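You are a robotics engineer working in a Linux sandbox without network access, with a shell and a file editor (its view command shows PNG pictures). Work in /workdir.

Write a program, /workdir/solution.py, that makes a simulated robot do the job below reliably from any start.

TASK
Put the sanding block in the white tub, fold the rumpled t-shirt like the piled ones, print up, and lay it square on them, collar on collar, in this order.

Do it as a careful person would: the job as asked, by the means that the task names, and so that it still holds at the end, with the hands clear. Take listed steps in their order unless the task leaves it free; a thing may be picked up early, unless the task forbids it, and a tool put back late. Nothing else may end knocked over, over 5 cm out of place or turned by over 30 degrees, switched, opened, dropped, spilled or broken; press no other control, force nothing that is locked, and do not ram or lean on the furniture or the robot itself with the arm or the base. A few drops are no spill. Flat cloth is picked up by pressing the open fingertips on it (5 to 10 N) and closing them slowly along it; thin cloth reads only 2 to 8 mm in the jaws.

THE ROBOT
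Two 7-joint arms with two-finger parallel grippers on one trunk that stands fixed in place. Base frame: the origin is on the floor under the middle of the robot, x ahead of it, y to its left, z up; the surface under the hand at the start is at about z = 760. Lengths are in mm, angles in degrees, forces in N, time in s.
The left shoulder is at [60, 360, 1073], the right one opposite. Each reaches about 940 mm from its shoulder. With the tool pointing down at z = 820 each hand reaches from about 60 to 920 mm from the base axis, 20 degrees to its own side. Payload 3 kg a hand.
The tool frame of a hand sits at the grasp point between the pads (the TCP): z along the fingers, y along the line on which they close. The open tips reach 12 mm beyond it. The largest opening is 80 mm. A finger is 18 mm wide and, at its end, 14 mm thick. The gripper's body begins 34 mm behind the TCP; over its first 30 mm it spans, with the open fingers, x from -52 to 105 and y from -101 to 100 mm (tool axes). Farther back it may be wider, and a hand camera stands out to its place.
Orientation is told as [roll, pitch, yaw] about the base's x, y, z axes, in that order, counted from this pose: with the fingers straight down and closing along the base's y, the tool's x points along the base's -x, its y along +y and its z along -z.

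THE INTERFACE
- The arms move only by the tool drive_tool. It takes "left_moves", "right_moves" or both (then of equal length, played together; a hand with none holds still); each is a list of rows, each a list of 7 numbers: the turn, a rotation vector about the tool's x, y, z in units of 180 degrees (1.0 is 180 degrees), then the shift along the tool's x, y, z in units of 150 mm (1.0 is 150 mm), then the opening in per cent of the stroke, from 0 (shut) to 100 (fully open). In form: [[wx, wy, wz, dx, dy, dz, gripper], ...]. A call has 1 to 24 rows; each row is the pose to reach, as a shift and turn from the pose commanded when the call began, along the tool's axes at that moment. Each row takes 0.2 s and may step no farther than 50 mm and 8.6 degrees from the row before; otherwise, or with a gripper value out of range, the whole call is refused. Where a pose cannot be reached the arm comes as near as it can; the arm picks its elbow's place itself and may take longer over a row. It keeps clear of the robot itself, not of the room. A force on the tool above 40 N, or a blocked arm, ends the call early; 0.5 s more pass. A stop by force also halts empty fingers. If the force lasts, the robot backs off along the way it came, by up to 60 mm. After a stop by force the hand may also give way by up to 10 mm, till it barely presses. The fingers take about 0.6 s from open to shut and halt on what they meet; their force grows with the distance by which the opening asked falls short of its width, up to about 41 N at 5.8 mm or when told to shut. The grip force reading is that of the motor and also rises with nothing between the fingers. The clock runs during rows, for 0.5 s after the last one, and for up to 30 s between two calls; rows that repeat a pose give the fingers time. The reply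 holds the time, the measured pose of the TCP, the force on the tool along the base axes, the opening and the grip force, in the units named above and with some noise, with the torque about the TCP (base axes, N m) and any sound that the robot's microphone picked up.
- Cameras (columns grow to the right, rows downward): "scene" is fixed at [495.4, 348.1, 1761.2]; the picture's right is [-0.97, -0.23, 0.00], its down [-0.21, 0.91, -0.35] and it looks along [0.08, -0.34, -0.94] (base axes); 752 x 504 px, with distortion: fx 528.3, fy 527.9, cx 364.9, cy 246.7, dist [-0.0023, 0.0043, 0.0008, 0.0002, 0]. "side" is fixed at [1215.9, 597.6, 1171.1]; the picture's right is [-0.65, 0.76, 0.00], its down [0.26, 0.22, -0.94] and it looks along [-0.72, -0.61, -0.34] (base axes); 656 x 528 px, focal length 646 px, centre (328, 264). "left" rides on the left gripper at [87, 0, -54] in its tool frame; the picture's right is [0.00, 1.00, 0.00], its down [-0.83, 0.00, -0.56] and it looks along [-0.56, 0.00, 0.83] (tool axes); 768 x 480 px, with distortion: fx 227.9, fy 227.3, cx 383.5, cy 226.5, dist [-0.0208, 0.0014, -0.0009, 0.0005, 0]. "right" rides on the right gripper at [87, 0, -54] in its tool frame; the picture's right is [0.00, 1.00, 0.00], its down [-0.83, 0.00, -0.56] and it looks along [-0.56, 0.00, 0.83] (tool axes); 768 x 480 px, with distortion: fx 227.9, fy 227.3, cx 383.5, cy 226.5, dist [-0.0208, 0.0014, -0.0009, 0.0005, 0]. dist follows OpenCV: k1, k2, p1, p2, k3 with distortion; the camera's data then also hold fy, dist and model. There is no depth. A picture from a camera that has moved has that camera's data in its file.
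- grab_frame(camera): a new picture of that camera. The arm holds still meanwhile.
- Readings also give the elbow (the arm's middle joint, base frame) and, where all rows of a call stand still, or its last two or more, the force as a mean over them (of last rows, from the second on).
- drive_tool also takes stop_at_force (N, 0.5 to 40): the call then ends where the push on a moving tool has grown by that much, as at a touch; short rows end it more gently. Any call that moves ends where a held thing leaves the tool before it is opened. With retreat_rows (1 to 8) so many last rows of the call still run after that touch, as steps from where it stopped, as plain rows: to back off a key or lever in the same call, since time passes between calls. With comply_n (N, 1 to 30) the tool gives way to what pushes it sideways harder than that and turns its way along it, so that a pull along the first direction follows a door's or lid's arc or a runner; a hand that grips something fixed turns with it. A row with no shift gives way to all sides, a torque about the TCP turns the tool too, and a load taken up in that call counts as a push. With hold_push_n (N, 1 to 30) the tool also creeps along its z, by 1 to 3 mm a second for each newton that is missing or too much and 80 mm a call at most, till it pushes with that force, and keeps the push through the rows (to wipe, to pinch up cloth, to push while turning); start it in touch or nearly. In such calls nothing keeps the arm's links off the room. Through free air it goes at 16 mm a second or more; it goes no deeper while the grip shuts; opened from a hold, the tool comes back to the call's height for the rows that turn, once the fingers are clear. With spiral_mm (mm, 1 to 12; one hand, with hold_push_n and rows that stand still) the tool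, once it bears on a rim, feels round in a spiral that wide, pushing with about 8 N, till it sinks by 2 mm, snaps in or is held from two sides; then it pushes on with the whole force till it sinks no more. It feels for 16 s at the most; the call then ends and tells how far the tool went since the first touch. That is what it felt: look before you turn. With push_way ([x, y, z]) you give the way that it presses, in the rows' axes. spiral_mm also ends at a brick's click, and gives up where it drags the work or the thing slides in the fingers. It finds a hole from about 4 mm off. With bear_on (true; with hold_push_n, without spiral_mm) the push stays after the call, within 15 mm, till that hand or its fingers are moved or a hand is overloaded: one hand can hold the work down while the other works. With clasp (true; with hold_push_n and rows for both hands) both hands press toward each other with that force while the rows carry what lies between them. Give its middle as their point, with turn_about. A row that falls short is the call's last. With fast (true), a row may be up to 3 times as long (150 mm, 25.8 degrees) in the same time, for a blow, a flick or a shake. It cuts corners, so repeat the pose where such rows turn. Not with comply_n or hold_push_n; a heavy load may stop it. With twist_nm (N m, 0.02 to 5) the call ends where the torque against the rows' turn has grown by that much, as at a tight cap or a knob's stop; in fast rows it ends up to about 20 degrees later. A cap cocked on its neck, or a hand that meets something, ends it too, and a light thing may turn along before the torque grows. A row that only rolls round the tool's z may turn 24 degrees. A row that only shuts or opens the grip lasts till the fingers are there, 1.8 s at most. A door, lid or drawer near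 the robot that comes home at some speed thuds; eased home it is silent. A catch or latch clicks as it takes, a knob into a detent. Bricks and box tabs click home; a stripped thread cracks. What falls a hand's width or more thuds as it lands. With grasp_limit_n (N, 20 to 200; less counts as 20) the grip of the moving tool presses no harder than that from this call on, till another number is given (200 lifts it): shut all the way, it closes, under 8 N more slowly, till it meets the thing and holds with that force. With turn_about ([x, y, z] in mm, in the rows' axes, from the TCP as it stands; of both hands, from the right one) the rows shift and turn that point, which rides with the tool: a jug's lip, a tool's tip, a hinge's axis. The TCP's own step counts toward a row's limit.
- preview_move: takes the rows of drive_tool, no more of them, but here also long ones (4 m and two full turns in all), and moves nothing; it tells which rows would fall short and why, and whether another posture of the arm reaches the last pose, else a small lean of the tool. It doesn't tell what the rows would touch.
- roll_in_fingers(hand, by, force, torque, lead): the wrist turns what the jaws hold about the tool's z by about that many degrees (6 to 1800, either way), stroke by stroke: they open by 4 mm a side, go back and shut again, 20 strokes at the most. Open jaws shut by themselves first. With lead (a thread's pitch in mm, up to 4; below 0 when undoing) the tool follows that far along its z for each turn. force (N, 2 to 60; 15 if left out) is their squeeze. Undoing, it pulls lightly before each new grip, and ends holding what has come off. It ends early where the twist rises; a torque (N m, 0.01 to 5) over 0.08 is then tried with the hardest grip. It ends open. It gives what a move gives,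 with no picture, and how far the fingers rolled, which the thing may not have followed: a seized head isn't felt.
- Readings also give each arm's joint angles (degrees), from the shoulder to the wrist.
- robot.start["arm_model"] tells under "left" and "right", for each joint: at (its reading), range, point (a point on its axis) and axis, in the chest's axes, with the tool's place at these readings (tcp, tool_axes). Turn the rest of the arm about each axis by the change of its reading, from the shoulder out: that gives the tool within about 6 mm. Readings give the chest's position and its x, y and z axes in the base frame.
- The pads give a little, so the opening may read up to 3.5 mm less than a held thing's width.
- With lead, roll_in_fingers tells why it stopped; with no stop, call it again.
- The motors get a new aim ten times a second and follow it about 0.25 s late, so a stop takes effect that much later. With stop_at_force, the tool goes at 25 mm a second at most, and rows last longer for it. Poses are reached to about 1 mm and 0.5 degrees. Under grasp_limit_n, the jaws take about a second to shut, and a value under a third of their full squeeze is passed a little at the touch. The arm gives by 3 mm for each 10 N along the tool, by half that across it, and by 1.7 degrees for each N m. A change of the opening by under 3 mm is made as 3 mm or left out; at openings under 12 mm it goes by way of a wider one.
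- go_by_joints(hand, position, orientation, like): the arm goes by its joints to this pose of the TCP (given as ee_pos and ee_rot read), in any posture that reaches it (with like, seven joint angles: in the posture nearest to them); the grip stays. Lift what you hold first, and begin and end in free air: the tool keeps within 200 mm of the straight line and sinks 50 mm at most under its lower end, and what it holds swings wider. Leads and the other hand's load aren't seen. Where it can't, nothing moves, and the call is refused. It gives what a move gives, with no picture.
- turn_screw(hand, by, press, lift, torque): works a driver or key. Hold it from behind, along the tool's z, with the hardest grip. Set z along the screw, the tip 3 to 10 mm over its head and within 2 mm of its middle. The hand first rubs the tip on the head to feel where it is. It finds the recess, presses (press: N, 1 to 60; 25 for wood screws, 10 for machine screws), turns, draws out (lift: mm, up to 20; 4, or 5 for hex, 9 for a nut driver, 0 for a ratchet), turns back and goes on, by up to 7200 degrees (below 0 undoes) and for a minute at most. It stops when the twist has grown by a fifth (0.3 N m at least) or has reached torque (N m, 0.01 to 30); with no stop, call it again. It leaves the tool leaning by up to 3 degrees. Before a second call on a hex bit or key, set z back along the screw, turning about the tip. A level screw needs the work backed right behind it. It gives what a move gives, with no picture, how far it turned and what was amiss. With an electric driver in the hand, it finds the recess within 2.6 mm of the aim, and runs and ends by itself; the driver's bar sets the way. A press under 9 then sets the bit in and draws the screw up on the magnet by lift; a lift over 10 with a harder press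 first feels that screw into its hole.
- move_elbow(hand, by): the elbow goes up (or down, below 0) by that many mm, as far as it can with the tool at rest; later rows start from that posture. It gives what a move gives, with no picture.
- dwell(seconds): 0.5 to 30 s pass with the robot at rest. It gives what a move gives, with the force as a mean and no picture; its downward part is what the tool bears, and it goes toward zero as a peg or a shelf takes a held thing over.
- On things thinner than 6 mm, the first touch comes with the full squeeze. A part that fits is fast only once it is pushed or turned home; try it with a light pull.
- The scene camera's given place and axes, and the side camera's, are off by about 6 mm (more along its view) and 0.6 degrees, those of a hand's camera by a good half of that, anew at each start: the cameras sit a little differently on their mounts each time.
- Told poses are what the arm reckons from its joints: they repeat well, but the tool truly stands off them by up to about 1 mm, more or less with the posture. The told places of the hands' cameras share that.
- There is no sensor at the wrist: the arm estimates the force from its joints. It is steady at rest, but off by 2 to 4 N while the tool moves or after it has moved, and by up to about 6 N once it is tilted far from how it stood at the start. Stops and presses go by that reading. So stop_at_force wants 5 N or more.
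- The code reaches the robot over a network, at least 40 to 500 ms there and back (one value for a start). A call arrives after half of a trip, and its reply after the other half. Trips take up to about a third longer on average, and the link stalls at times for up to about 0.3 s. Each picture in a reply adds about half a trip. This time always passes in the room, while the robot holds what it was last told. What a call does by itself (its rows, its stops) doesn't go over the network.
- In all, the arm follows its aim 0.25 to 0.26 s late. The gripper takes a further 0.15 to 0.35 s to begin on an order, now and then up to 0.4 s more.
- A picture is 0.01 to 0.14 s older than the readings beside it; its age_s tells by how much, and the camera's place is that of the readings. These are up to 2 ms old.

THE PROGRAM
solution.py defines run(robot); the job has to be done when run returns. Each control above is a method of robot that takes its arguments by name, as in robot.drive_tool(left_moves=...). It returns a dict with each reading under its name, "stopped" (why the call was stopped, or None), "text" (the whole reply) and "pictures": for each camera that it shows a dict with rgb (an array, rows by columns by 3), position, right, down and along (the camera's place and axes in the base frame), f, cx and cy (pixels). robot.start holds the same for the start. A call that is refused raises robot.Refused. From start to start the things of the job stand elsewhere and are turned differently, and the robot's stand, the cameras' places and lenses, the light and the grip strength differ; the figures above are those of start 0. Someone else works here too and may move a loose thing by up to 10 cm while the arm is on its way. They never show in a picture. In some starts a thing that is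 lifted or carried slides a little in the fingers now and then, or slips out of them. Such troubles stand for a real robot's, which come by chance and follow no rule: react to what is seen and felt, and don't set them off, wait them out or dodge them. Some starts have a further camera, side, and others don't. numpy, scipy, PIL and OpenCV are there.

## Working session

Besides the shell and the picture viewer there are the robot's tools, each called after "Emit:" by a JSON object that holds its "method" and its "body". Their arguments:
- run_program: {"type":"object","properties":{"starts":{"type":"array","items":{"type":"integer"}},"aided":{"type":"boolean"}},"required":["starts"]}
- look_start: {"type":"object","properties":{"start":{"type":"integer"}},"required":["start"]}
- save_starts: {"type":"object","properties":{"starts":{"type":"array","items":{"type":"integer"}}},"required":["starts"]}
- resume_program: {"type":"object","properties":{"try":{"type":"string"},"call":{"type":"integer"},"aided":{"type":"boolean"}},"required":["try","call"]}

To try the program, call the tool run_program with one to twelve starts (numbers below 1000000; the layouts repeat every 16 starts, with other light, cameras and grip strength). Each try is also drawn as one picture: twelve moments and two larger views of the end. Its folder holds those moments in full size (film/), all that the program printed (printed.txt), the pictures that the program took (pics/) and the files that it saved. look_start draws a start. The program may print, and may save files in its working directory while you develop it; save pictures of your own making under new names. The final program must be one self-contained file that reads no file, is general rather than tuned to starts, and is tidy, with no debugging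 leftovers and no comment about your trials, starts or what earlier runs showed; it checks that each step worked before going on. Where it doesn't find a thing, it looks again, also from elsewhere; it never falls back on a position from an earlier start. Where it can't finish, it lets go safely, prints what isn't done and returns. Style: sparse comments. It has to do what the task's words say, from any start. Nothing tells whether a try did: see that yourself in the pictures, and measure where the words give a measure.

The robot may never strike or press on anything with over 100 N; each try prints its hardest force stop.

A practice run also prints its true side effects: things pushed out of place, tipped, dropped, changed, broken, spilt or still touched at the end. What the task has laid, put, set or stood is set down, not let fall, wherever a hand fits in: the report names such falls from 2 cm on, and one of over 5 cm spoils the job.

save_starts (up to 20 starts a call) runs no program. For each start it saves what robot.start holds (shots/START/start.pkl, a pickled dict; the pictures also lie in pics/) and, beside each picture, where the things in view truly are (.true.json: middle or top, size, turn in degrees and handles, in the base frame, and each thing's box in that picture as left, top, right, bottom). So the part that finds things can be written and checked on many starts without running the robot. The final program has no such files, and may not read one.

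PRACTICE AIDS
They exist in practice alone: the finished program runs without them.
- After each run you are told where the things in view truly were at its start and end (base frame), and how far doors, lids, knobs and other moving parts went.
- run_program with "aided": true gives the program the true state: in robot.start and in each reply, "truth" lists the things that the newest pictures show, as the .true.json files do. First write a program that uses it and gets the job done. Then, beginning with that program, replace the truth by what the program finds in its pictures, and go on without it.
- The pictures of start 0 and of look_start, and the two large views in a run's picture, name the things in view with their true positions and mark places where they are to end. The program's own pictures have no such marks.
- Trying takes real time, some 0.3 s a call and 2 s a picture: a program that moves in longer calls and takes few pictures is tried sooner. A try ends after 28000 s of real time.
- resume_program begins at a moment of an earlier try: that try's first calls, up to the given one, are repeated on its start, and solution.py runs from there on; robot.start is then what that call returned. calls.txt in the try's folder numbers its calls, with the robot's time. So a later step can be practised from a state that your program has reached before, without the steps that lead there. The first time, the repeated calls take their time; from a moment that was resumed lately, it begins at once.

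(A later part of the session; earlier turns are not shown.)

View /workdir/view/a.png

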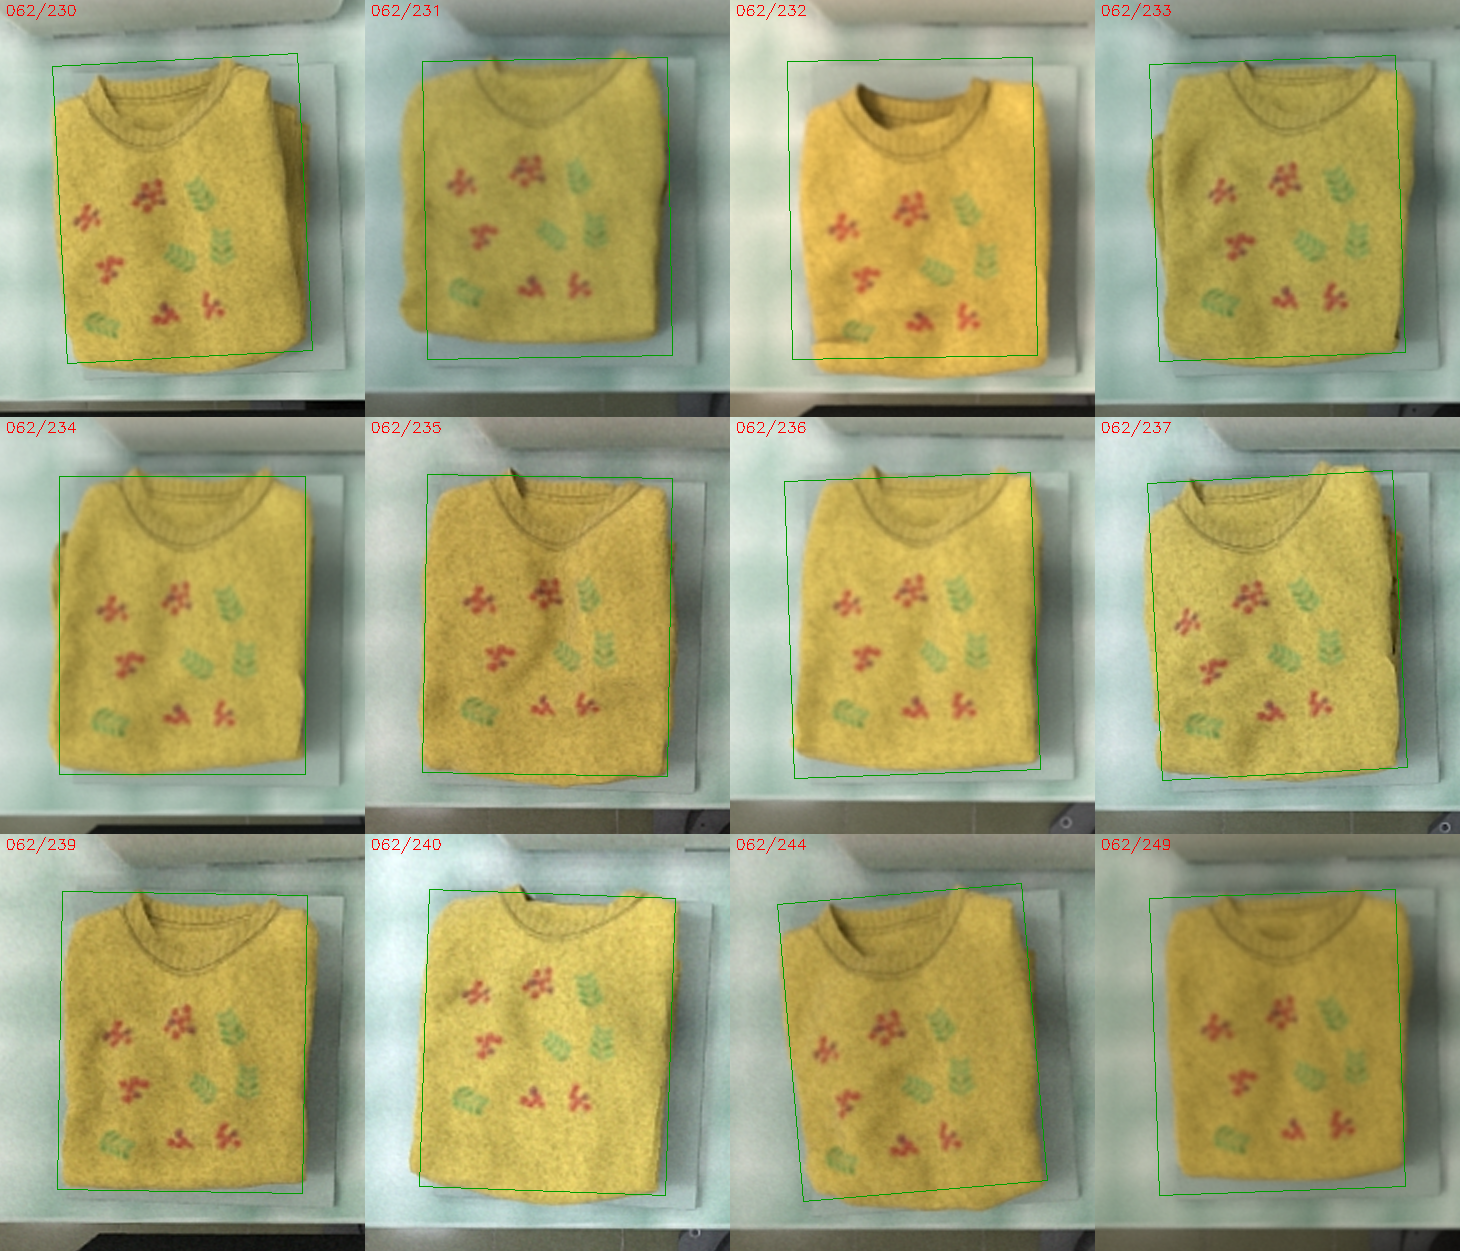

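View /workdir/runs/062_start240/film.png

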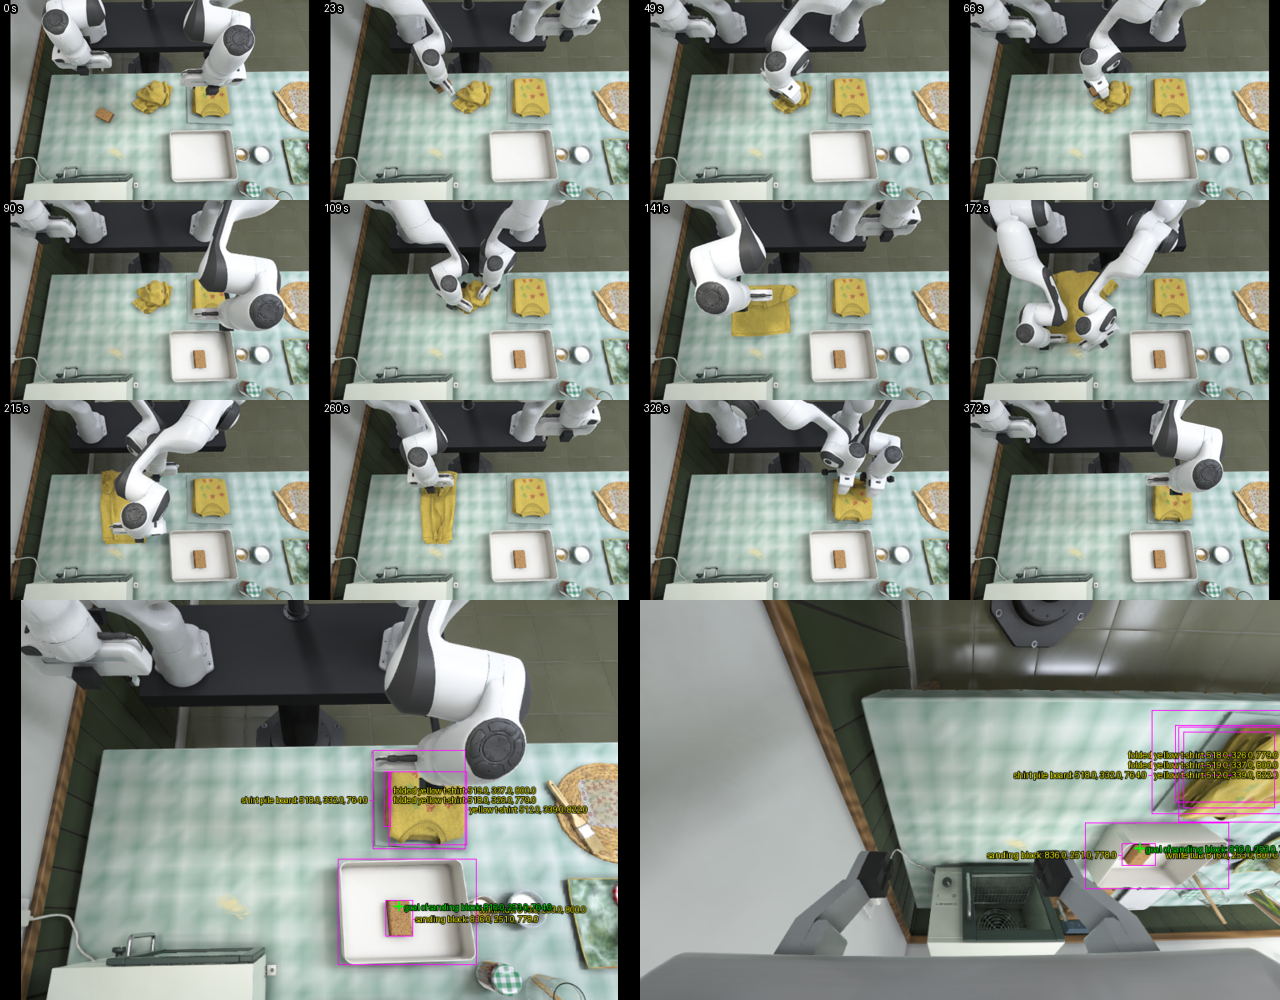

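```bash
cd /workdir && ls runs/062_start240 runs/062_start240/film && cat runs/062_start234/printed.txt && sed -n 1,70p runs/062_start234/calls.txt | cut -c1-200
```

```text
runs/062_start240:
calls.txt
film
film.png
pics
printed.txt
solution.py

runs/062_start240/film:
00_0s.png
01_23s.png
02_49s.png
03_66s.png
04_90s.png
05_109s.png
06_141s.png
07_172s.png
08_215s.png
09_260s.png
10_326s.png
11_372s.png
block: a move was stopped: stopped in row 4 (left hand): the held thing left the tool; the commanded pose is now the measured one
block: a move was stopped: stopped in row 7 (left hand): the held thing left the tool; the commanded pose is now the measured one
block: a move was stopped: stopped in row 5 (left hand): the held thing left the tool; the commanded pose is now the measured one
Done: the block is in the tub and the t-shirt lies folded on the pile.
1 1.6 s drive_tool
2 1.7 s grab_frame
3 2.0 s grab_frame
4 5.9 s drive_tool
5 7.2 s drive_tool
6 7.3 s grab_frame
7 9.0 s drive_tool
8 10.9 s drive_tool
9 12.7 s drive_tool
10 14.3 s drive_tool
11 15.9 s dwell
12 17.1 s drive_tool
13 18.5 s drive_tool
14 19.4 s drive_tool
15 23.4 s drive_tool
16 24.9 s drive_tool
17 25.1 s grab_frame
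18 29.8 s drive_tool
19 31.8 s drive_tool
20 31.9 s grab_frame
21 33.6 s drive_tool
22 35.6 s drive_tool
23 37.2 s drive_tool
24 39.0 s drive_tool
25 41.0 s drive_tool
26 42.7 s dwell
27 43.9 s drive_tool
28 45.2 s drive_tool
29 48.5 s drive_tool
30 50.1 s drive_tool
31 50.2 s grab_frame
32 53.6 s drive_tool
33 54.9 s drive_tool
34 55.0 s grab_frame
35 56.6 s drive_tool
36 58.6 s drive_tool
37 60.2 s drive_tool
38 62.2 s drive_tool
39 63.8 s dwell
40 65.0 s drive_tool
41 66.4 s drive_tool
42 69.9 s drive_tool
43 71.5 s drive_tool
44 71.6 s grab_frame
45 75.1 s drive_tool
46 76.4 s drive_tool
47 76.5 s grab_frame
48 78.2 s drive_tool
49 80.2 s drive_tool
50 81.5 s drive_tool
51 83.2 s drive_tool
52 86.5 s drive_tool
53 86.6 s grab_frame
54 90.2 s drive_tool
55 92.4 s drive_tool
56 93.7 s drive_tool
57 95.2 s drive_tool
58 96.3 s drive_tool
59 97.7 s drive_tool
60 98.5 s drive_tool
61 98.6 s grab_frame
62 101.3 s drive_tool
63 102.1 s drive_tool
64 102.2 s grab_frame
65 105.4 s go_by_joints
66 109.8 s drive_tool
67 111.3 s drive_tool
68 111.4 s grab_frame
69 111.7 s grab_frame
70 113.3 s drive_tool
```

```bash
cd /workdir && cat src/d_job.py
```

```text
PARKING = {"left": ((380, 360, 1130), (300, 640, 1130)), "right": ((380, -360, 1130), (560, -390, 1130), (420, -370, 1350))}

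Flap = namedtuple("Flap", "wish end height lean sway", defaults=(LEVEL, LEVEL))


def side_flaps(outline, frame, side, hem_line, sleeve_line, slant=0.0):
    """What still lies out on one side: the corner of the hem, then the sleeve."""
    edge = edge_of(outline, frame, side, 25, 405)
    corner, crease = edge[0], edge[[9, 10, 18]].max()
    u, v = sleeve_of(outline, frame, side, slant)
    flaps = []
    if corner > hem_line + 25:
        flaps.append(Flap(Wish(frame.at(25, side * (corner - 12)), frame.heading + 90, 15, 26),
                          frame.at(25, side * (2 * hem_line - corner + 12)), 22))
    if v > sleeve_line + 45:
        flaps.append(Flap(Wish(frame.at(u - 8, side * (v - 12)), frame.heading + 90, 90, 28),
                          frame.at(u - 8, side * (2 * sleeve_line - v + 12)), 32, sway=leaning(side * frame.v, 18)))
    elif v > crease + 16 and not flaps:
        flaps.append(Flap(Wish(frame.at(u, side * max(crease + 20, v - 8)), frame.heading, 15, 36),
                          frame.at(u, side * (2 * crease - v - 20)), 38))
    return flaps


def first_possible(moves):
    """Makes the first of the (function, arguments...) moves that there is room for; returns its function."""
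    for move, *arguments in moves:
        with suppress(Blocked):
            move(*arguments)
            return move
    raise Trouble("no way of taking hold of the shirt is in reach")


class Job:
    def __init__(self, robot):
        self.arms = Arms(robot)
        self.room = None
        self.picked = {}
        self.stacked = False

    def note(self, *words):  #DEV
        a = self.arms  #DEV
        show = lambda w: np.round(w).astype(int).tolist() if isinstance(w, (float, np.ndarray)) else [show(x) for x in w] if isinstance(w, (tuple, list)) else w  #DEV
        log("[%.0f]" % a.last["time"], *[show(w) for w in words])  #DEV

    def status(self, tag):  #DEV
        a = self.arms  #DEV
        self.note(tag, *["%s%s w%.1f" % (h[0], str(np.round(a.at[h][:6]).astype(int).tolist()).replace(" ", ""), a.width(h)) for h in HANDS if a.at[h][6] < 79])  #DEV

    # Moving about

    def follow(self, *legs, step=45.0):
        rows = eased(self.arms.at, legs, step)
        if rows is None:
            raise Trouble("a path leads out of reach")
        if self.room and rows and "right" in rows[0]:
            tight = self.from_wall(rows) < 16
            if tight.any():
                self.arms.move(*rows[:tight.argmax()])
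                rows = rows[tight.argmax():]
                self.settle(rows, False)
                log("{wall %.0f}" % self.from_wall(rows).min(), end=" ")  #DEV
                if self.from_wall(rows).min() < min(-6, self.from_wall([self.arms.at])[0] - 3):
                    raise Trouble("the right arm would touch the wall")
        self.arms.move(*rows)

    def from_wall(self, rows):
        """How far the right arm will be from the wall at each row."""
        right = self.arms.linkage["right"]
        track = right.track(self.arms.joints("right"), [row["right"] for row in [self.arms.at, *rows]])
        return np.array([(right.balls(q)[:, 1] - RADII).min() for q in track[1:]]) - self.room.wall

    def postures(self, legs):
        """The changes of posture with which the arms get through these legs upright, apart and clear of the wall."""
        arms = self.arms
        rows = [dict(arms.at)] + [{**arms.at, **row} for row in eased(arms.at, legs, 45) or []]
        courses = [[arms.linkage[h].course([row[h] for row in rows], self.room.wall, present) for present in (arms.joints(h), None)]
                   for h in HANDS]

        def merit(pair):
            return min(16, between_arms(pair[0][1], pair[1][1])) - 3 * sum(posture is not None for posture, _ in pair)

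        return {h: posture for h, (posture, _) in zip(HANDS, max(itertools.product(*courses), key=merit)) if posture is not None}

    def settle(self, legs, may_rise=True):
        """Sets the elbows for these legs; a change that would make a hand stray is made only high over the table."""
        arms, before = self.arms, dict(self.arms.at)
        postures = self.postures(legs)
        safe = {h: q for h, q in postures.items() if arms.stray(h, q) < 25 or arms.at[h][2] > HIGH - 10}
        if may_rise and len(safe) < len(postures):
            log("{rise}", end=" ")  #DEV
            self.follow(*aloft(before, HIGH))
            self.settle([before, *legs], False)
            self.follow(before)
        else:
            for h, posture in safe.items():
                log("{%s %.0f>%.0f ~%.0f}" % (h[0], np.degrees(arms.joints(h)[2]), np.degrees(posture[2]), arms.stray(h, posture)), end=" ")  #DEV
                arms.swivel(h, posture)

    def travel(self, goals, onward=(), least=0):
        """Takes empty hands to their goals, ready for the onward legs; a hand without a goal stands back."""
        arms, room = self.arms, self.room
        leave, options = aloft(arms.at), []
        apart = {h: state((460, 260 * SIDE[h]), TABLE + 280, 0, 80) for h in HANDS}
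        for ends in itertools.product(*([goals[h]] if h in goals else [state(p, p[2], 0, 80) for p in PARKING[h]] for h in HANDS)):
            end = dict(zip(HANDS, ends))
            over, high = aloft(end)[::-1]
            there = room.margin(over, [high, end, *onward, aloft({**end, **[end, *onward][-1]})[0]])
            for middle in ([over], [apart, over]) if there > 0 else ():
                margin = min(there, room.margin(leave[-1], middle))
                options.append((margin - 2 * len(options), margin, middle, [high, end]))
                if margin >= min(there, 20):
                    break
            if options and options[-1][1] >= 20:
                break
        _, margin, middle, descent = max(options, key=lambda o: o[0], default=(0, -1, None, None))
        if margin < 20: log("{m%.0f}" % margin, end=" ")  #DEV
        if margin < least:
            raise Blocked("the arms have no room for that move")
        try:
            self.follow(*leave)
            self.settle(middle)
            self.follow(*middle)
            self.settle([*descent, *onward])
            self.follow(*descent)
        except Trouble as trouble:
            log("BLOCKED", trouble)  #DEV
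            raise Blocked(trouble) from None

    def approach(self, plans, up=70):
        """Hovers over the start of the first plan that the arms have room for, and returns its legs."""
        early, late = itertools.tee(plans)
        for least, tried in ((10, itertools.islice(early, 4)), (0, itertools.islice(late, 8))):
            for legs in tried:
                with suppress(Blocked):
                    self.travel({h: changed(s, up=up) for h, s in legs[0].items()}, legs, least)
                    return legs
        raise Blocked("the hands cannot get there")

    def overhead(self, xy, height=360, hands=HANDS):
        """A view of a place from above."""
        def pose(h):
            poses = [state((xy[0] + 40 - 7 * (20 - tilt), xy[1]), TABLE + height, 0, 80, leaning((-1, 0), tilt)) for tilt in (20, 12, 4, -4)]
            return next((s for s in poses if stretch(h, s) < 700), poses[-1])

        (h,) = self.approach(([{h: pose(h)}] for h in hands[::1 if xy[1] > 60 else -1]), up=0)[0]
        return self.arms.look(h)

    def survey(self):
        table = tub = pile = None
        for x, y, height, tilt in ((480, 215, 520, 17), (600, 260, 400, 10), (430, 180, 580, 17), (520, 300, 330, 0)):
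            self.follow({h: state((x, y * SIDE[h]), TABLE + height, 0, 80, leaning((-1, 0), tilt)) for h in HANDS})
            views = {h: self.arms.look(h) for h in HANDS}
            table = table or find_table(views["right"])
            if table:
                region = (GRID[..., 0] > table[0]) & (GRID[..., 0] < table[2] + 100) & (GRID[..., 1] > table[1] + 450)
                for view in views.values():
                    tub, pile = tub or find_tub(view, region), pile or find_pile(view, region)
                self.note("survey", table, tub, pile)  #DEV
                if tub and pile:
                    self.room = Room(table, tub, pile, self.arms.linkage)
                    return views["right"]
        raise Trouble("the table, the tub and the pile were not all found")

    def holds(self, h):
        return self.arms.at[h][6] == 0 and self.arms.width(h) > 1.45

    def let_go(self, brush=LEVEL, opening=22):
        """Opens the shut hands and lifts them, first brushing the pinched edge flat."""
        at = {h: changed(s, opening=opening) for h, s in self.arms.at.items() if s[6] < opening}
        if at:
            self.arms.go(at)
            try:
                self.follow({h: changed(s, xy=s[:2] + brush, up=5) for h, s in at.items()},
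                            {h: changed(s, xy=s[:2] + 1.5 * brush, up=50) for h, s in at.items()}, step=16)
            except Trouble:
                self.arms.go({h: changed(self.arms.at[h], up=50) for h in at})

    def free_hands(self):
        """After a mishap, puts back what the hands still hold and lifts them."""
        arms = self.arms
        arms.take(arms.robot.dwell(seconds=1.0))
        back = {h: changed(s, opening=0) for h, s in self.picked.items() if arms.at[h][6] == 0}
        rigid = any(arms.width(h) > 20 for h in back)
        if any(self.holds(h) for h in back):
            high = {h: max(arms.at[h][2], s[2] + min(200, gap(s[:2], arms.at[h][:2]))) for h, s in back.items()}
            with suppress(Trouble):
                self.follow({h: changed(arms.at[h], z=z) for h, z in high.items()},
                            {h: changed(s, z=high[h]) for h, s in back.items()},
                            {h: changed(s, up=40) for h, s in back.items()}, step=25)
                arms.go({h: changed(s, up=0 if rigid else 22) for h, s in back.items()}, stop_at_force=7)
        self.let_go(opening=80 if rigid else 30)

    @contextmanager
    def attempt(self, step):
        """Guards a step that may be tried again: if it fails, says why and frees the hands."""
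        try:
            yield
        except Trouble as trouble:
            print(f"{step}: {trouble}")
            log("TROUBLE", step, trouble)  #DEV
            if STOP and step == "shirt": raise  #DEV
            self.free_hands()

    # The sanding block

    def block_path(self, h, block, spots):
        """Pick and place states that keep the block level, for the best of the (place, yaw, height) spots."""
        centre, yaw, size = block
        z = TABLE + size[2] - 11

        def cost(s):
            near = reaching(h, s, level=True)
            return np.inf if near is None or gap(near, s) > 0 else self.room.risk(h, [changed(s, up=100), s], hollow=True)

        options = []
        for tilt, (grip_yaw, _) in itertools.product(range(-18, 19, 6), yaws(h, yaw)):
            pick = state(centre, z, grip_yaw, min(80, size[1] + 25), leaning(way(grip_yaw), tilt))
            base = cost(pick) + abs(tilt)
            for rank, (xy, spot_yaw, rise) in enumerate(spots if base < np.inf else []):
                place = state(xy, z + rise, spot_yaw, 0, leaning(way(spot_yaw), tilt))
                options.append((base + cost(place) + rank + abs(grip_yaw - spot_yaw) / 30, pick, place))
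        best = min(options, key=lambda o: o[0], default=(np.inf,))
        return best[1:] if best[0] < np.inf else None

    def tub_spots(self):
        centre, yaw = self.room.tub
        yaw = wrap(yaw + 90, 180)
        return [(centre + way(yaw) * d, yaw, 4) for d in (24, 16, 8)]

    def relay_spots(self, cloth):
        """Free places where the right hand can leave the block for the left."""
        taken = morph(cloth, cv2.MORPH_DILATE, 150)
        room = self.room
        places = [np.array([x, y]) for x in np.arange(room.near + 100, room.back - 80, 40) for y in np.arange(-260, 60, 40)]
        places = [p for p in places if not sample(taken, p[None])[0] and room.clearance(state(p, TIP, -30, 80)) > 30]
        places.sort(key=lambda p: gap(p, SHOULDER["left"][:2]))
        return [(p, angle_of(p - SHOULDER["left"][:2]), 0) for p in places[:4]]

    def grip_block(self, h, block, spots):
        """Picks the block up; returns the state in which to set it down."""
        arms = self.arms
        moved = True
        for _ in range(5):
            path = self.block_path(h, block, spots)
            if path is None:
                raise Blocked("the block is out of reach")
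            if not moved:
                break
            self.travel({h: changed(path[0], up=75)}, [{h: changed(s, z=CRUISE)} for s in path])
            seen = find_block(arms.look(h), self.room.top())
            self.note("block", block[:2], "close", seen and seen[:2])  #DEV
            if seen is None:
                raise Trouble("the block is no longer where it was")
            moved, block = gap(seen[0], block[0]) > 12 or abs(wrap(seen[1] - block[1], 180)) > 12, seen
        else:
            raise Trouble("the block does not stay in one place")
        pick, place = path
        if abs(pick[3] - arms.at[h][3]) > 30:
            self.travel({h: changed(pick, up=75)})
        arms.move({h: changed(pick, up=34)}, step=15)
        arms.move({h: pick}, stop_at_force=10)
        arms.go({h: changed(pick, opening=0)})
        self.picked = {h: pick}
        self.status("block gripped")  #DEV
        if abs(arms.width(h) - block[2][1] + 2) > 6:
            arms.go({h: changed(arms.at[h], opening=80)})
            raise Trouble("the fingers did not close on the block")
        self.follow({h: changed(pick, z=CRUISE + 10, opening=0)}, step=30)
        return place

    def over_tub(self, h, place):
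        """Checks from above where the tub is; returns the state that sets the held block into it."""
        room = self.room
        for back, height in ((50, 250), (110, 330)):
            self.follow({h: changed(place, xy=room.tub[0] - [back, 0], z=TABLE + height)}, step=35)
            tub = find_tub(self.arms.look(h), np.linalg.norm(GRID - room.tub[0], axis=2) < 330)
            self.note("tub close", tub)  #DEV
            if tub:
                room.tub = tub
                break
        tilt = -place[4:6] @ across(way(place[3]))
        options = [reaching(h, state(xy, place[2], yaw, 0, leaning(way(yaw), tilt))) for xy, yaw, _ in self.tub_spots()]
        return max((s for s in options if s is not None), key=lambda s: room.clearance(s, hollow=True), default=place)

    def set_block(self, h, place):
        """Lowers the held block till it touches, and lets go only if that is at the right height."""
        arms = self.arms
        self.follow({h: changed(place, z=CRUISE + 10)}, {h: changed(place, up=30)}, step=25)
        arms.go({h: changed(place, up=-8)}, stop_at_force=6)
        self.status("block down %s" % (arms.last["stopped"] or "")[:30])  #DEV
        if arms.at[h][2] > place[2] + 14:
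< truncated lines 294-374 >
...om.right)) if xy[1] > -60 else ("right", 170)
        path = ((first, 470), (first, 400), (540, 30))
        legs, _ = self.pinch({h: Wish(xy, 90, 90, 50, floor=floor)}, lambda h, s: [changed(s, z=TABLE + 380, opening=0)] + [
            state((room.near + 200, room.right + y), TABLE + z, s[3], 0) for y, z in path])
        self.follow(*legs, step=35)
        self.let_go()

    def spread(self, outline, tips):
        """Lifts the shirt by two tips, the first in the left hand, pulls them apart and drags it down flat."""
        arms, room = self.arms, self.room
        tips = dict(zip(HANDS, tips))
        grips = {h: grip_point(outline, tips[h], 17) for h in HANDS}

        def held(h, x, z, span):
            return state((room.near + x, room.right + 410 + SIDE[h] * span / 2), TABLE + z, 0, 0)

        span = max(gap(*tips.values()), 290)
        legs, _ = self.pinch({h: Wish(xy, angle_of(out), 90, 42) for h, (xy, out) in grips.items()},
                             lambda h, s: [changed(s, up=120, opening=0), held(h, 200, 440, span)])
        self.carry(legs[:1], 35)
        self.carry(legs[1:], 35)
        arms.go({h: held(h, 200, 440, 560) for h in HANDS}, stop_at_force=7)
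        span = gap(arms.at["left"][:2], arms.at["right"][:2]) - 20
        self.status("taut %.0f %s" % (span + 20, (arms.last["stopped"] or "")[30:60]))  #DEV
        path = ((200, 440), (400, 340), (420, 300), (390, 250), (120, 30))
        self.follow(*[{h: held(h, x, z, span) for h in HANDS} for x, z in path], step=35)
        self.let_go()

    def hang(self, outline, points, span, rough):
        """Lifts the shirt by two points, the first in the left hand, and drags it down flat away from the robot.

        A rough hang needs less room: it ends sooner and the wrists turn less than the shirt.
        """
        room, edge = self.room, hem_frame(points[::-1])
        heading, inward = wrap(edge.heading), unit(outline.mean(0) - edge.origin)
        short, turn = (60, -heading / 3) if rough else (0, -heading)
        x = np.clip(705, room.near + 385, room.near + 408)
        y = min(room.tub[0][1] - TUB[0] / 2 - 268, room.pile[0][1] - 385)
        spare = max(0, span - 282) / 2
        left = spare + rough * max(0, room.wall - SHOULDER["right"][1] + 230)
        path = ((280, left, 480), (370, left, 470), (370, left, 430), (335, left, 370), (80 + short, -spare, 70), (short, -spare, 20))

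        def onward(h, s):
            halfway = (edge.origin + [x - 220, y]) / 2 + SIDE[h] * span / 2 * way(heading / 2 + 90)
            from_tub = leaning((0, 1), 16 * (h == "left"))
            return ([changed(s, up=40, opening=0), changed(s, xy=s[:2] + 60 * inward, up=190, opening=0)]
                    + [state(halfway, TABLE + 340, s[3] + turn / 2, 0)] * int(abs(heading) > 30)
                    + [state((x - back, y + aside + SIDE[h] * span / 2), TABLE + z, s[3] + turn, 0, from_tub * (z < 100))
                       for back, aside, z in path])

        legs, _ = self.pinch({h: Wish(xy, heading + 90, 90, 30) for h, xy in zip(HANDS, points)}, onward, outline)
        self.carry(legs[:2], 30)
        self.follow(*legs[2:], step=30)
        self.let_go()

    def hang_by_hem(self, outline, hem, flip, rough=False):
        """Lays the shirt down with its collar toward the robot; with flip, turned over."""
        points = [hem_frame(hem).at(15, side * (gap(*hem) / 2 - 12)) for side in (1, -1)]
        self.hang(outline, points[::-1] if flip else points, np.clip(gap(*points), 262, 282), rough)

    def hang_by_side(self, outline, hem):
        """Turns the shirt over by its left shoulder and the corner below it; the hem comes to lie on the left."""
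        frame = hem_frame(hem)
        u, v = frame.of(outline)
        out = min(155, v.max() - 20)
        points = [frame.at(15, gap(*hem) / 2 - 12), frame.at(u[v > out].max() - 22, out)]
        self.hang(outline, points, max(290, gap(*points) - 5), True)

    def lay_out(self, near, slack):
        """Spreads the shirt out face down; returns its frame and outline."""
        hangs, spreads, failures, done = 0, 0, 0, None
        for _ in range(ROUNDS):
            view, outline = self.shirt(near)
            near = None
            hem = find_hem(view, outline)
            frame = hem and hem_frame(hem)
            whole = hem and frame.of(outline)[0].max() > 340
            berries = (view.berries(TABLE + 5) & inside(outline)).sum() * CELL ** 2
            face_up = whole and berries > 500 and done != self.hang_by_side
            flat = whole and hangs and not face_up and lies_flat(outline, hem, slack)
            if flat and self.room.clearance(state(flat.at(25, gap(*hem) / 2 - 8), TIP, flat.heading, 26)) < 5:
                flat = None
            self.note("lay_out", hem, frame and frame.heading, "up" if face_up else "", "FLAT" if flat else "")  #DEV
            if flat:
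                return flat, outline
            moves = []
            if face_up and abs(wrap(frame.heading)) < 55:
                moves = [(self.hang_by_side, outline, hem)] + [(self.hang_by_hem, outline, hem, False)] * (hangs < 2)
            elif whole and hangs >= 2:
                moves = [(self.spread, outline, [sleeve_tip(outline, frame, side) for side in (1, -1)])]
            elif hem and hangs < 2:
                flip = bool(face_up or abs(wrap(frame.heading)) > 110)
                moves = [(self.hang_by_hem, outline, hem, *how) for how in itertools.product((flip, not flip), (False, True))]
            moves += [(self.spread, outline, tips_of(outline, turn)) for turn in range(spreads % 4, -1, -1)]
            moves += [(self.drag, middle_of(outline))]
            with self.attempt("spreading"):
                done, failures = first_possible(moves[-1:] if failures % 3 == 2 else moves), 0
                log("did", done.__name__)  #DEV
                hangs, spreads = (hangs + 1) * (done == self.hang_by_hem), (spreads + 1) * (done == self.spread)
                continue
            spreads, failures, done = spreads + 1, failures + 1, None
        raise Trouble("the shirt could not be spread out")

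    # Folding

    def fold(self, flaps, brush, outline):
        """Pinches each hand's flap and takes it over an arch to its end."""
        def onward(h, s):
            flap = flaps[h]
            return arch(s, state(flap.end, TABLE + flap.height, s[3], 0, flap.lean), 0.42 * gap(flap.end, s[:2]), flap.sway)

        legs, shifts = self.pinch({h: flap.wish for h, flap in flaps.items()}, onward, outline)
        self.follow(*[{h: changed(s, xy=s[:2] + shifts[h]) for h, s in leg.items()} for leg in legs], step=24)
        self.status("folded")  #DEV
        self.let_go(brush)

    def fold_side(self, frame, outline, side):
        """Folds one side onto the back, then whatever of it still lies out; returns the new outline."""
        own, other = HANDS[::side]
        edge, opposite = (edge_of(outline, frame, s, 25, 405) for s in (side, -side))
        body, brush = np.median(edge[4:10]), -20 * side * frame.v
        lines = max(75, min(edge[0], body) - 67) + 8 * (side == 1), body - 42
        flaps = side_flaps(outline, frame, side, *lines, slant=0.55)
        self.note("edge", edge, frame.of(find_neck(outline, frame)))  #DEV
        for _ in range(5):
            with self.attempt("folding"):
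                try:
                    if SINGLE: raise Blocked()  #DEV
                    self.fold(dict(zip((own, other), flaps)), brush, outline)
                except Blocked:
                    self.fold({own: flaps[-1]}, brush, outline)
            _, outline = self.shirt()
            if abs(np.median(edge_of(outline, frame, -side, 25, 405) - opposite)) > 20:
                raise Trouble("the shirt has moved")
            edge = edge_of(outline, frame, side, 25, 405)
            self.note("edge", edge, frame.of(find_neck(outline, frame)))  #DEV
            flaps = side_flaps(outline, frame, side, *lines, slant=0.55 * (edge[5] > body - 10))
            if not flaps:
                break
        if flaps or edge[:8].min() < 42 or edge[8:-1].min() < 62 or edge.max() > 122:
            raise Trouble("a side did not fold straight")
        return outline

    def fold_hem(self, frame, outline):
        """Folds the lower half of the strip onto the upper one."""
        u, v = frame.of(outline)
        corners = {h: edge_of(outline, frame, SIDE[h], 20, 20)[0] for h in HANDS}
        for depth, span in ((12, 120), (12, 134), (24, 134), (36, 134)):
            inset, flaps = min(16, (sum(corners.values()) - span) / 2), {}
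            for h in HANDS:
                out = SIDE[h] * (corners[h] - inset)
                first = u[np.abs(v - out) < 8].min() + depth
                flaps[h] = Flap(Wish(frame.at(first, out), frame.heading, 45, 36, leaning(frame.u, 4)),
                                frame.at(2 * u.max() - 505 - first, out), 50, leaning(-frame.v, 15 * (h == "left")))
            with suppress(Blocked):
                return self.fold(flaps, 8 * frame.u, outline)
        raise Trouble("the hem is out of reach")

    def pat(self, spots, floor, heading, opening):
        """Presses the cloth flat with the fingertips."""
        paths = []
        for h, turn in itertools.product(HANDS, (0, 90, -90)):
            states = [reaching(h, state(xy, floor + 12, heading + turn, opening), level=True) for xy in spots]
            if all(s is not None for s in states):
                paths.append((max(np.linalg.norm(s[4:6]) - SIDE[h] * s[1] / 30 for s in states) + abs(turn) / 10, h, states))
        with suppress(Blocked):
            legs = self.approach([{h: s} for s in states] for _, h, states in sorted(paths, key=lambda p: p[0]))
            self.arms.go(*[{h: changed(s, up=up)} for leg in legs for h, s in leg.items() for up in (36, 36, 0, 0, 36)], step=48)
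            self.status("patted %s" % self.arms.last["stopped"])  #DEV
            self.follow({h: changed(self.arms.at[h], up=40) for h in legs[0]})

    def fold_shirt(self, frame, outline):
        for side in (-1, 1):
            outline = self.fold_side(frame, outline, side)
        self.pat([frame.at(u, 0) for u in (360, 325, 290, 255)], TABLE + 8, frame.heading, 72)
        for _ in range(3):
            with self.attempt("folding"):
                return self.fold_hem(frame, outline)
            _, outline = self.shirt()
            if np.ptp(frame.of(outline)[0]) < 340:
                return

    def packet(self, frame):
        """The outline of the folded shirt, if that is in shape."""
        _, outline = self.shirt(frame.at(300, 0), TABLE + 15)
        u, _ = frame.of(outline)
        edges = np.array([edge_of(outline, frame, side, u.min() + 20, u.max() - 35) for side in (1, -1)])
        width, bulge = np.median(edges, axis=1).sum(), max(map(bulge_of, edges))
        self.note("packet", u.min(), np.ptp(u), edges); tshirt(self)  #DEV
        if not (198 < np.ptp(u) < 250 and 165 < width < 214 and bulge < 13):
            raise Trouble("the folded shirt is out of shape")
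        return outline

    # Stacking

    def stack(self, frame, outline, inset):
        """Lifts the folded shirt by its closed end, drags it down onto the pile and checks how it lies."""
        room = self.room
        above = room.pile[0]
        before = self.overhead(above, 340, ["left"])
        room.pile = find_pile(before, np.linalg.norm(GRID - above, axis=2) < 260) or room.pile
        self.note("pile", room.pile)  #DEV
        u, v = frame.of(outline)
        sides = v[u < u.min() + 70].max(), v[u < u.min() + 70].min()
        middle, half = np.mean(sides), (sides[0] - sides[1]) / 2 - inset
        ends = {h: u[np.abs(v - middle - SIDE[h] * half) < 8].min() for h in HANDS}
        pile = Frame(Frame(*room.pile).at(-9, -2), room.pile[1] - 2)
        last = 38 - (u.max() - np.mean([*ends.values()])) / 2

        def onward(h, s):
            turn = s[3] + wrap(pile.heading - frame.heading)
            lift = [state(s[:2] + d * frame.u, TABLE + z, s[3], 0) for d, z in ((10, 80), (50, 170), (80, 250), (80, 320))]
            return lift + [state(pile.at(-d, SIDE[h] * half), TABLE + PILE[2] + z, turn, 0)
                           for d, z in ((112, 275), (112, 195), (50, 170), (last + 45, 110), (last, 32))]

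        wishes = {h: Wish(frame.at(ends[h] + 12, middle + SIDE[h] * half), frame.heading, 30, 48, leaning(frame.u, 5)) for h in HANDS}
        legs, _ = self.pinch(wishes, onward, outline)
        self.carry(legs[:1], 30)
        self.carry(legs[1:5], 30)
        self.arms.raise_elbow("left")
        self.follow(*legs[5:], step=30)
        self.stacked = True
        self.status("laid")  #DEV
        self.let_go(18 * pile.u, 32)
        spots = [pile.at(u, v * (-1) ** k) for k, u in enumerate((90, 50, 10, -30)) for v in (44, -44)]
        self.pat(spots, TABLE + PILE[2] + 10, pile.heading, 30)
        self.inspect(before)

    def inspect(self, before):
        """Checks from above each side that the shirt lies square on the pile with nothing sticking out."""
        pile = Frame(Frame(*self.room.pile).at(-8, 0), self.room.pile[1])
        near = np.linalg.norm(GRID - pile.origin, axis=2) < 190
        for side in (1, -1):
            view = self.overhead(pile.at(0, 95 * side), 340, ["left"])
            found = blobs(morph(view.cloth(TABLE + PILE[2] + 8) & near, cv2.MORPH_OPEN, 6), 20000)
            shift = print_shift(before, view, self.room.pile)
            if not found or shift is None:
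                raise Trouble("the print does not show on top of the pile")
            edge = edge_of(found[0], pile, side, -90, 90)
            ends = np.abs(pile.of(found[0])[0]).max()
            self.note("on pile", shift, ends, edge); tshirt(self)  #DEV
            if (np.abs(np.add(shift, (22, 0, 0))) > (26, 26, 10)).any() or ends > 136 or edge.max() > 119 or bulge_of(edge) > 10:
                log("not square")  #DEV
                if LAX: continue  #DEV
                raise Trouble("the shirt does not lie square on the pile")

    def put_shirt(self, view):
        room = self.room
        found = blobs(view.cloth(TABLE + 20) & room.top() & (GRID[..., 1] < room.pile[0][1] - 110), 10000)
        near = found[0].mean(0) if found else None
        for slack in (0, 0, 0.5, 1):
            with self.attempt("shirt"):
                if self.stacked:
                    self.drag(room.pile[0] - [30, 40], TABLE + PILE[2] + 8)
                    self.stacked = False
                frame, outline = self.lay_out(near, slack)
                self.fold_shirt(frame, outline)
                for inset in (22, 16, 12):
                    outline = self.packet(frame)
                    with self.attempt("stacking"):
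                        return self.stack(frame, outline, inset)
                    if self.stacked:
                        break
            near = None
        raise Trouble("the shirt could not be folded and stacked neatly")
```

```bash
cd /workdir && cat src/z_run.py; cat src/c_arm.py
```

```text
def run(robot):
    job = Job(robot)
    left = ["put the sanding block in the tub", "fold the t-shirt and lay it on the pile"]
    try:
        view = job.survey()
        for step in (job.put_block, job.put_shirt):
            step(view)
            left.pop(0)
        print("Done: the block is in the tub and the t-shirt lies folded on the pile.")
    except Trouble as trouble:
        print(f"Not done: {'; '.join(left)} ({trouble}).")
        with suppress(Trouble):
            job.free_hands()
            job.follow(*aloft(job.arms.at))


# The arms' joints, followed the way the robot moves them, to foresee where elbows and forearms go.

RADII = np.array([145, 125] + [62] * 2 + [58] * 6 + [35] * 4 + [52] * 2 + [50] * 4 + [33] * 3)


class Linkage:
    def __init__(self, start, h):
        model, chest = start["arm_model"][h], np.array(start["chest position"])
        self.home = np.radians(model["at"])
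        self.limits = np.radians(model["range"]).T
        self.axis = np.array([unit(a) for a in model["axis"]])
        self.point, self.tcp = np.array(model["point"]) + chest, np.array(model["tcp"]) + chest
        self.tool = Rotation.from_matrix(np.transpose(model["tool_axes"])).as_matrix()

    def pose(self, q):
        """The TCP, the tool's axes, and each joint's axis and a point on it."""
        turn, shift, axis, point = np.eye(3), np.zeros(3), [], []
        for a, p, angle in zip(self.axis, self.point, q - self.home):
            axis.append(turn @ a)
            point.append(turn @ p + shift)
            turn = turn @ cv2.Rodrigues(a * angle)[0]
            shift = point[-1] - turn @ p
        return turn @ self.tcp + shift, turn @ self.tool, np.array(axis), np.array(point)

    def follow(self, q, s, free=1.0):
        """The joints after a short step to a state."""
        goal = axes(s)
        for _ in range(2):
            tcp, tool, axis, point = self.pose(q)
            jacobian = np.vstack([np.cross(axis, tcp - point).T / 1000, axis.T]) * free
            error = np.r_[(s[:3] - tcp) / 1000, cv2.Rodrigues(goal @ tool.T)[0][:, 0]]
            q = q + jacobian.T @ np.linalg.solve(jacobian @ jacobian.T + 1e-5 * np.eye(6), error)
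        return q

    def posture(self, s, roll):
        """The joints for a state, with the elbow up and the upper arm rolled by that much."""
        q, first = self.home.copy(), state(self.tcp, self.tcp[2], 0, 0)
        for k in np.r_[np.linspace(0.1, 1, 10), 1]:
            q[2] = self.home[2] + k * (np.radians(roll) - self.home[2])
            q = self.follow(q, first + k * (s - first), np.arange(7) != 2)
        return q

    def balls(self, q):
        """Centres of the balls, of the RADII, that cover the arm and its hand."""
        tcp, tool, axis, point = self.pose(q)
        shoulder, upper, elbow, wrist = point[[0, 2, 3, 4]]
        fore = axis[4] * np.sign(axis[4] @ (wrist - elbow))
        return np.array([shoulder, shoulder - [0, 0, 130]]
                        + [shoulder + (upper - shoulder) * t for t in (0.4, 0.7)]
                        + [elbow + axis[3] * d for d in (-58, 0, 58)]
                        + [wrist - fore * d for d in (320, 260, 210)]
                        + [wrist - fore * d + axis[5] * 80 for d in (200, 150, 100, 50)]
                        + [wrist + axis[5] * d for d in (0, 75)]
                        + [tcp - tool[:, 2] * d for d in (130, 180, 230, 260)]
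                        + [tcp + tool @ p for p in ((0, 69, -80), (0, -69, -80), (75, 0, -72))])

    def track(self, q, states):
        """The joints at each of these states, from those at the first."""
        track = [q]
        for before, s in zip(states, states[1:]):
            track.append(self.follow(track[-1], s) if gap(before, s) else track[-1])
        return np.array(track)

    def course(self, states, wall, present=None):
        """The posture in which to begin these states (None for the present one), and the balls along them."""
        options = []
        for roll in [None] * (present is not None) + [0, 10, -10, 22, -22, 40, -40]:
            track = self.track(present if roll is None else self.posture(states[0], roll), states)
            balls = np.array([self.balls(q) for q in track])
            beyond = np.degrees(np.maximum(self.limits[0] - track, track - self.limits[1])).max()
            faults = (np.degrees(np.abs(track)[:, 2].max()) - 28, 3 * (beyond + 4), 3 * (wall + 24 - (balls[..., 1] - RADII).min()))
            cost = np.maximum(faults, 0).sum() + 8 * (roll is not None)
            options.append((cost, None if roll is None else track[0], balls))
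            if cost <= 8:
                break
        return min(options, key=lambda o: o[0])[1:]
```

```bash
cd /workdir && sed -n 285,380p src/d_job.py
```

```text
        return max((s for s in options if s is not None), key=lambda s: room.clearance(s, hollow=True), default=place)

    def set_block(self, h, place):
        """Lowers the held block till it touches, and lets go only if that is at the right height."""
        arms = self.arms
        self.follow({h: changed(place, z=CRUISE + 10)}, {h: changed(place, up=30)}, step=25)
        arms.go({h: changed(place, up=-8)}, stop_at_force=6)
        self.status("block down %s" % (arms.last["stopped"] or "")[:30])  #DEV
        if arms.at[h][2] > place[2] + 14:
            raise Trouble("the block met something on the way down")
        arms.go({h: changed(arms.at[h], opening=min(80, arms.width(h) + 18))})
        self.follow({h: changed(arms.at[h], z=CRUISE)}, step=30)

    def move_block(self, block, cloth):
        """Takes the block to the tub, or else to where the left hand can reach it; returns a view of it."""
        try:
            place = self.grip_block("left", block, self.tub_spots())
        except Blocked:
            self.set_block("right", self.grip_block("right", block, self.relay_spots(cloth)))
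            return self.arms.look("right")
        self.set_block("left", self.over_tub("left", place))
        return self.overhead(self.room.tub[0] - [110, 0], hands=["left"])

    def put_block(self, view):
        room, cloth = self.room, False
        for count in range(12):
            cloth = cloth | view.cloth(TABLE + 5)
            block = find_block(view, room.top() | filled(rectangle(*room.tub, *TUB[:2])))
            if block is None:
                view = self.overhead((room.near + 250, room.right + 300 * (1 + count % 3)), 420)
                continue
            if (np.abs(Frame(*room.tub).of(block[0])) < np.array(TUB[:2]) / 2 - 20).all():
                return
            with self.attempt("block"):
                view = self.move_block(block, cloth)
                continue
            view = self.overhead(block[0], 420)
        raise Trouble("the sanding block is not in the tub")

    # Laying the shirt out

    def shirt(self, near=None, z=TABLE + 5):
        """An overhead view with the whole shirt in it, and its outline."""
        room = self.room
        middle = np.array([room.near + 220, room.right + 420])
        for xy, height in ((middle if near is None else near, 360), (middle, 480), (middle + [60, 200], 480), (middle - [0, 150], 480)):
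            try:
                view = self.overhead(xy, height)
            except Blocked:
                continue
            pile = view.shadow(rectangle(*room.pile, PILE[0] + 36, PILE[1] + 30), TABLE + 9, TABLE + PILE[2], z)
            outline = find_shirt(view, room.top() & ~filled(pile), z)
            if outline is not None:
                return view, outline
        raise Trouble("the shirt is not in sight")

    def pinch(self, wishes, onward, outline=None):
        """Pinches the cloth where a close look shows it; returns the legs to follow and how far each pinch was shifted."""
        arms = self.arms
        goals, *legs = self.approach(self.room.plans(wishes, onward))
        views = {h: arms.look(h) for h in goals}
        shifts = {h: find_shift(views[h], s[:2], wishes[h].floor, outline) for h, s in goals.items()}
        self.note("shift", *shifts.values())  #DEV
        if any(shift is None for shift in shifts.values()):
            raise Trouble("the shirt has moved")
        self.picked = {h: changed(s, xy=s[:2] + shifts[h]) for h, s in goals.items()}
        inward = {h: toward_cloth(views[h], s[:2], wishes[h].floor) for h, s in self.picked.items()}
        empty = self.picked
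        for more, up, push in ((0, 10, 7), (8, 6, 9), (16, 6, 9)):
            ready = {h: changed(s, xy=s[:2] + more * inward[h], up=up, opening=s[6] + more) for h, s in empty.items()}
            arms.move({h: changed(arms.at[h], opening=s[6]) for h, s in ready.items()}, ready, step=25)
            still = {h: arms.at[h] for h in empty}
            arms.go(*[still] * 3, {h: changed(s, opening=0) for h, s in still.items()}, hold_push_n=push)
            self.status("pinched")  #DEV
            empty = {h: s for h, s in self.picked.items() if not self.holds(h)}
            if not empty:
                return legs, shifts
            arms.move({h: changed(arms.at[h], up=12) for h in empty})
        raise Trouble("a pinch took no cloth")

    def carry(self, legs, step):
        """Follows the legs with pinched cloth, and makes sure that it came along."""
        self.follow(*legs, step=step)
        if any(self.arms.width(h) < 0.8 for h in legs[0]):
            raise Trouble("the cloth slipped from a hand")

    def drag(self, xy, floor=TABLE):
        """Lifts the shirt by one place and drags it down to the left, across the middle of the table."""
        room = self.room
        h, first = ("left", max(330, -190 - room.right)) if xy[1] > -60 else ("right", 170)
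        path = ((first, 470), (first, 400), (540, 30))
        legs, _ = self.pinch({h: Wish(xy, 90, 90, 50, floor=floor)}, lambda h, s: [changed(s, z=TABLE + 380, opening=0)] + [
            state((room.near + 200, room.right + y), TABLE + z, s[3], 0) for y, z in path])
        self.follow(*legs, step=35)
        self.let_go()
```

```bash
cd /workdir && for s in 234 236 237 240; do ls runs/062_start$s/film; done; cat tools/over.py; ls runs/062_start234/pics | head -30
```

```text
00_0s.png
01_17s.png
02_41s.png
03_60s.png
04_77s.png
05_98s.png
06_120s.png
07_156s.png
08_189s.png
09_224s.png
10_284s.png
11_330s.png
00_0s.png
01_20s.png
02_46s.png
03_68s.png
04_86s.png
05_116s.png
06_143s.png
07_177s.png
08_213s.png
09_251s.png
10_313s.png
11_361s.png
00_0s.png
01_21s.png
02_50s.png
03_68s.png
04_94s.png
05_125s.png
06_151s.png
07_188s.png
08_223s.png
09_267s.png
10_338s.png
11_382s.png
00_0s.png
01_23s.png
02_49s.png
03_66s.png
04_90s.png
05_109s.png
06_141s.png
07_172s.png
08_215s.png
09_260s.png
10_326s.png
11_372s.png
# usage: over.py RUN start [first [count [scale [per]]]] : overhead pictures (no log needed), labelled by file number
exec(open('/workdir/tools/u.py').read())
os.path.exists("/workdir/view/a.png") and os.remove("/workdir/view/a.png")
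A=sys.argv+[None]*5
first=int(A[3] or 0); count=int(A[4] or 99); k=float(A[5] or .46); R=[]
for st in sys.argv[2].split(','):
    d='/workdir/runs/%03d_start%s'%(int(sys.argv[1]),st)
    fs=sorted([f for f in glob.glob(d+'/pics/*.png') if ('left' in f or 'right' in f)],key=lambda f:int(os.path.basename(f).split('_')[0]))
    over=[f for f in fs if json.load(open(f[:-4]+'.json'))['position'][2]>1090]
    print(st,len(over))
    dx,dy=LAY[int(st)%16][0]
    for i,f in list(enumerate(over))[first:][:count]:
        c=Canvas(loadpic(f),dx-590,dx-60,dy-200,dy+430,k=k,grid=0)
        cv2.putText(c.im,'%s #%d %s'%(st,i,os.path.basename(f)[:-4]),(5,15),0,.5,(0,0,255),1); R.append(c.im)
per=min(len(R),int(A[6] or 5))
while len(R)%per: R.append(R[0]*0)
cv2.imwrite('/workdir/view/a.png',np.vstack([np.hstack(R[i:i+per]) for i in range(0,len(R),per)]))
000_left.json
000_left.png
000_right.json
000_right.png
000_scene.json
000_scene.png
000_side.json
000_side.png
002_left.json
002_left.png
003_right.json
003_right.png
007_left.json
007_left.png
021_right.json
021_right.png
025_left.json
025_left.png
039_right.json
039_right.png
043_left.json
043_left.png
056_right.json
056_right.png
059_left.json
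059_left.png
067_left.json
067_left.png
078_left.json
078_left.png
```

```bash
cd /workdir && python3 - <<'E'
import cv2,numpy as np,glob,os
d='runs/062_start234/pics/'
fs=['007_left','021_right','025_left','039_right','043_left','056_right','059_left','067_left']
ims=[]
for f in fs:
    im=cv2.imread(d+f+'.png'); im=cv2.resize(im,None,fx=.6,fy=.6); cv2.putText(im,f,(5,15),0,.5,(0,0,255),1); ims.append(im)
ims.append(ims[0]*0)
cv2.imwrite('view/a.png',np.vstack([np.hstack(ims[i:i+3]) for i in (0,3,6)]))
E
```

```text
(no output)
```

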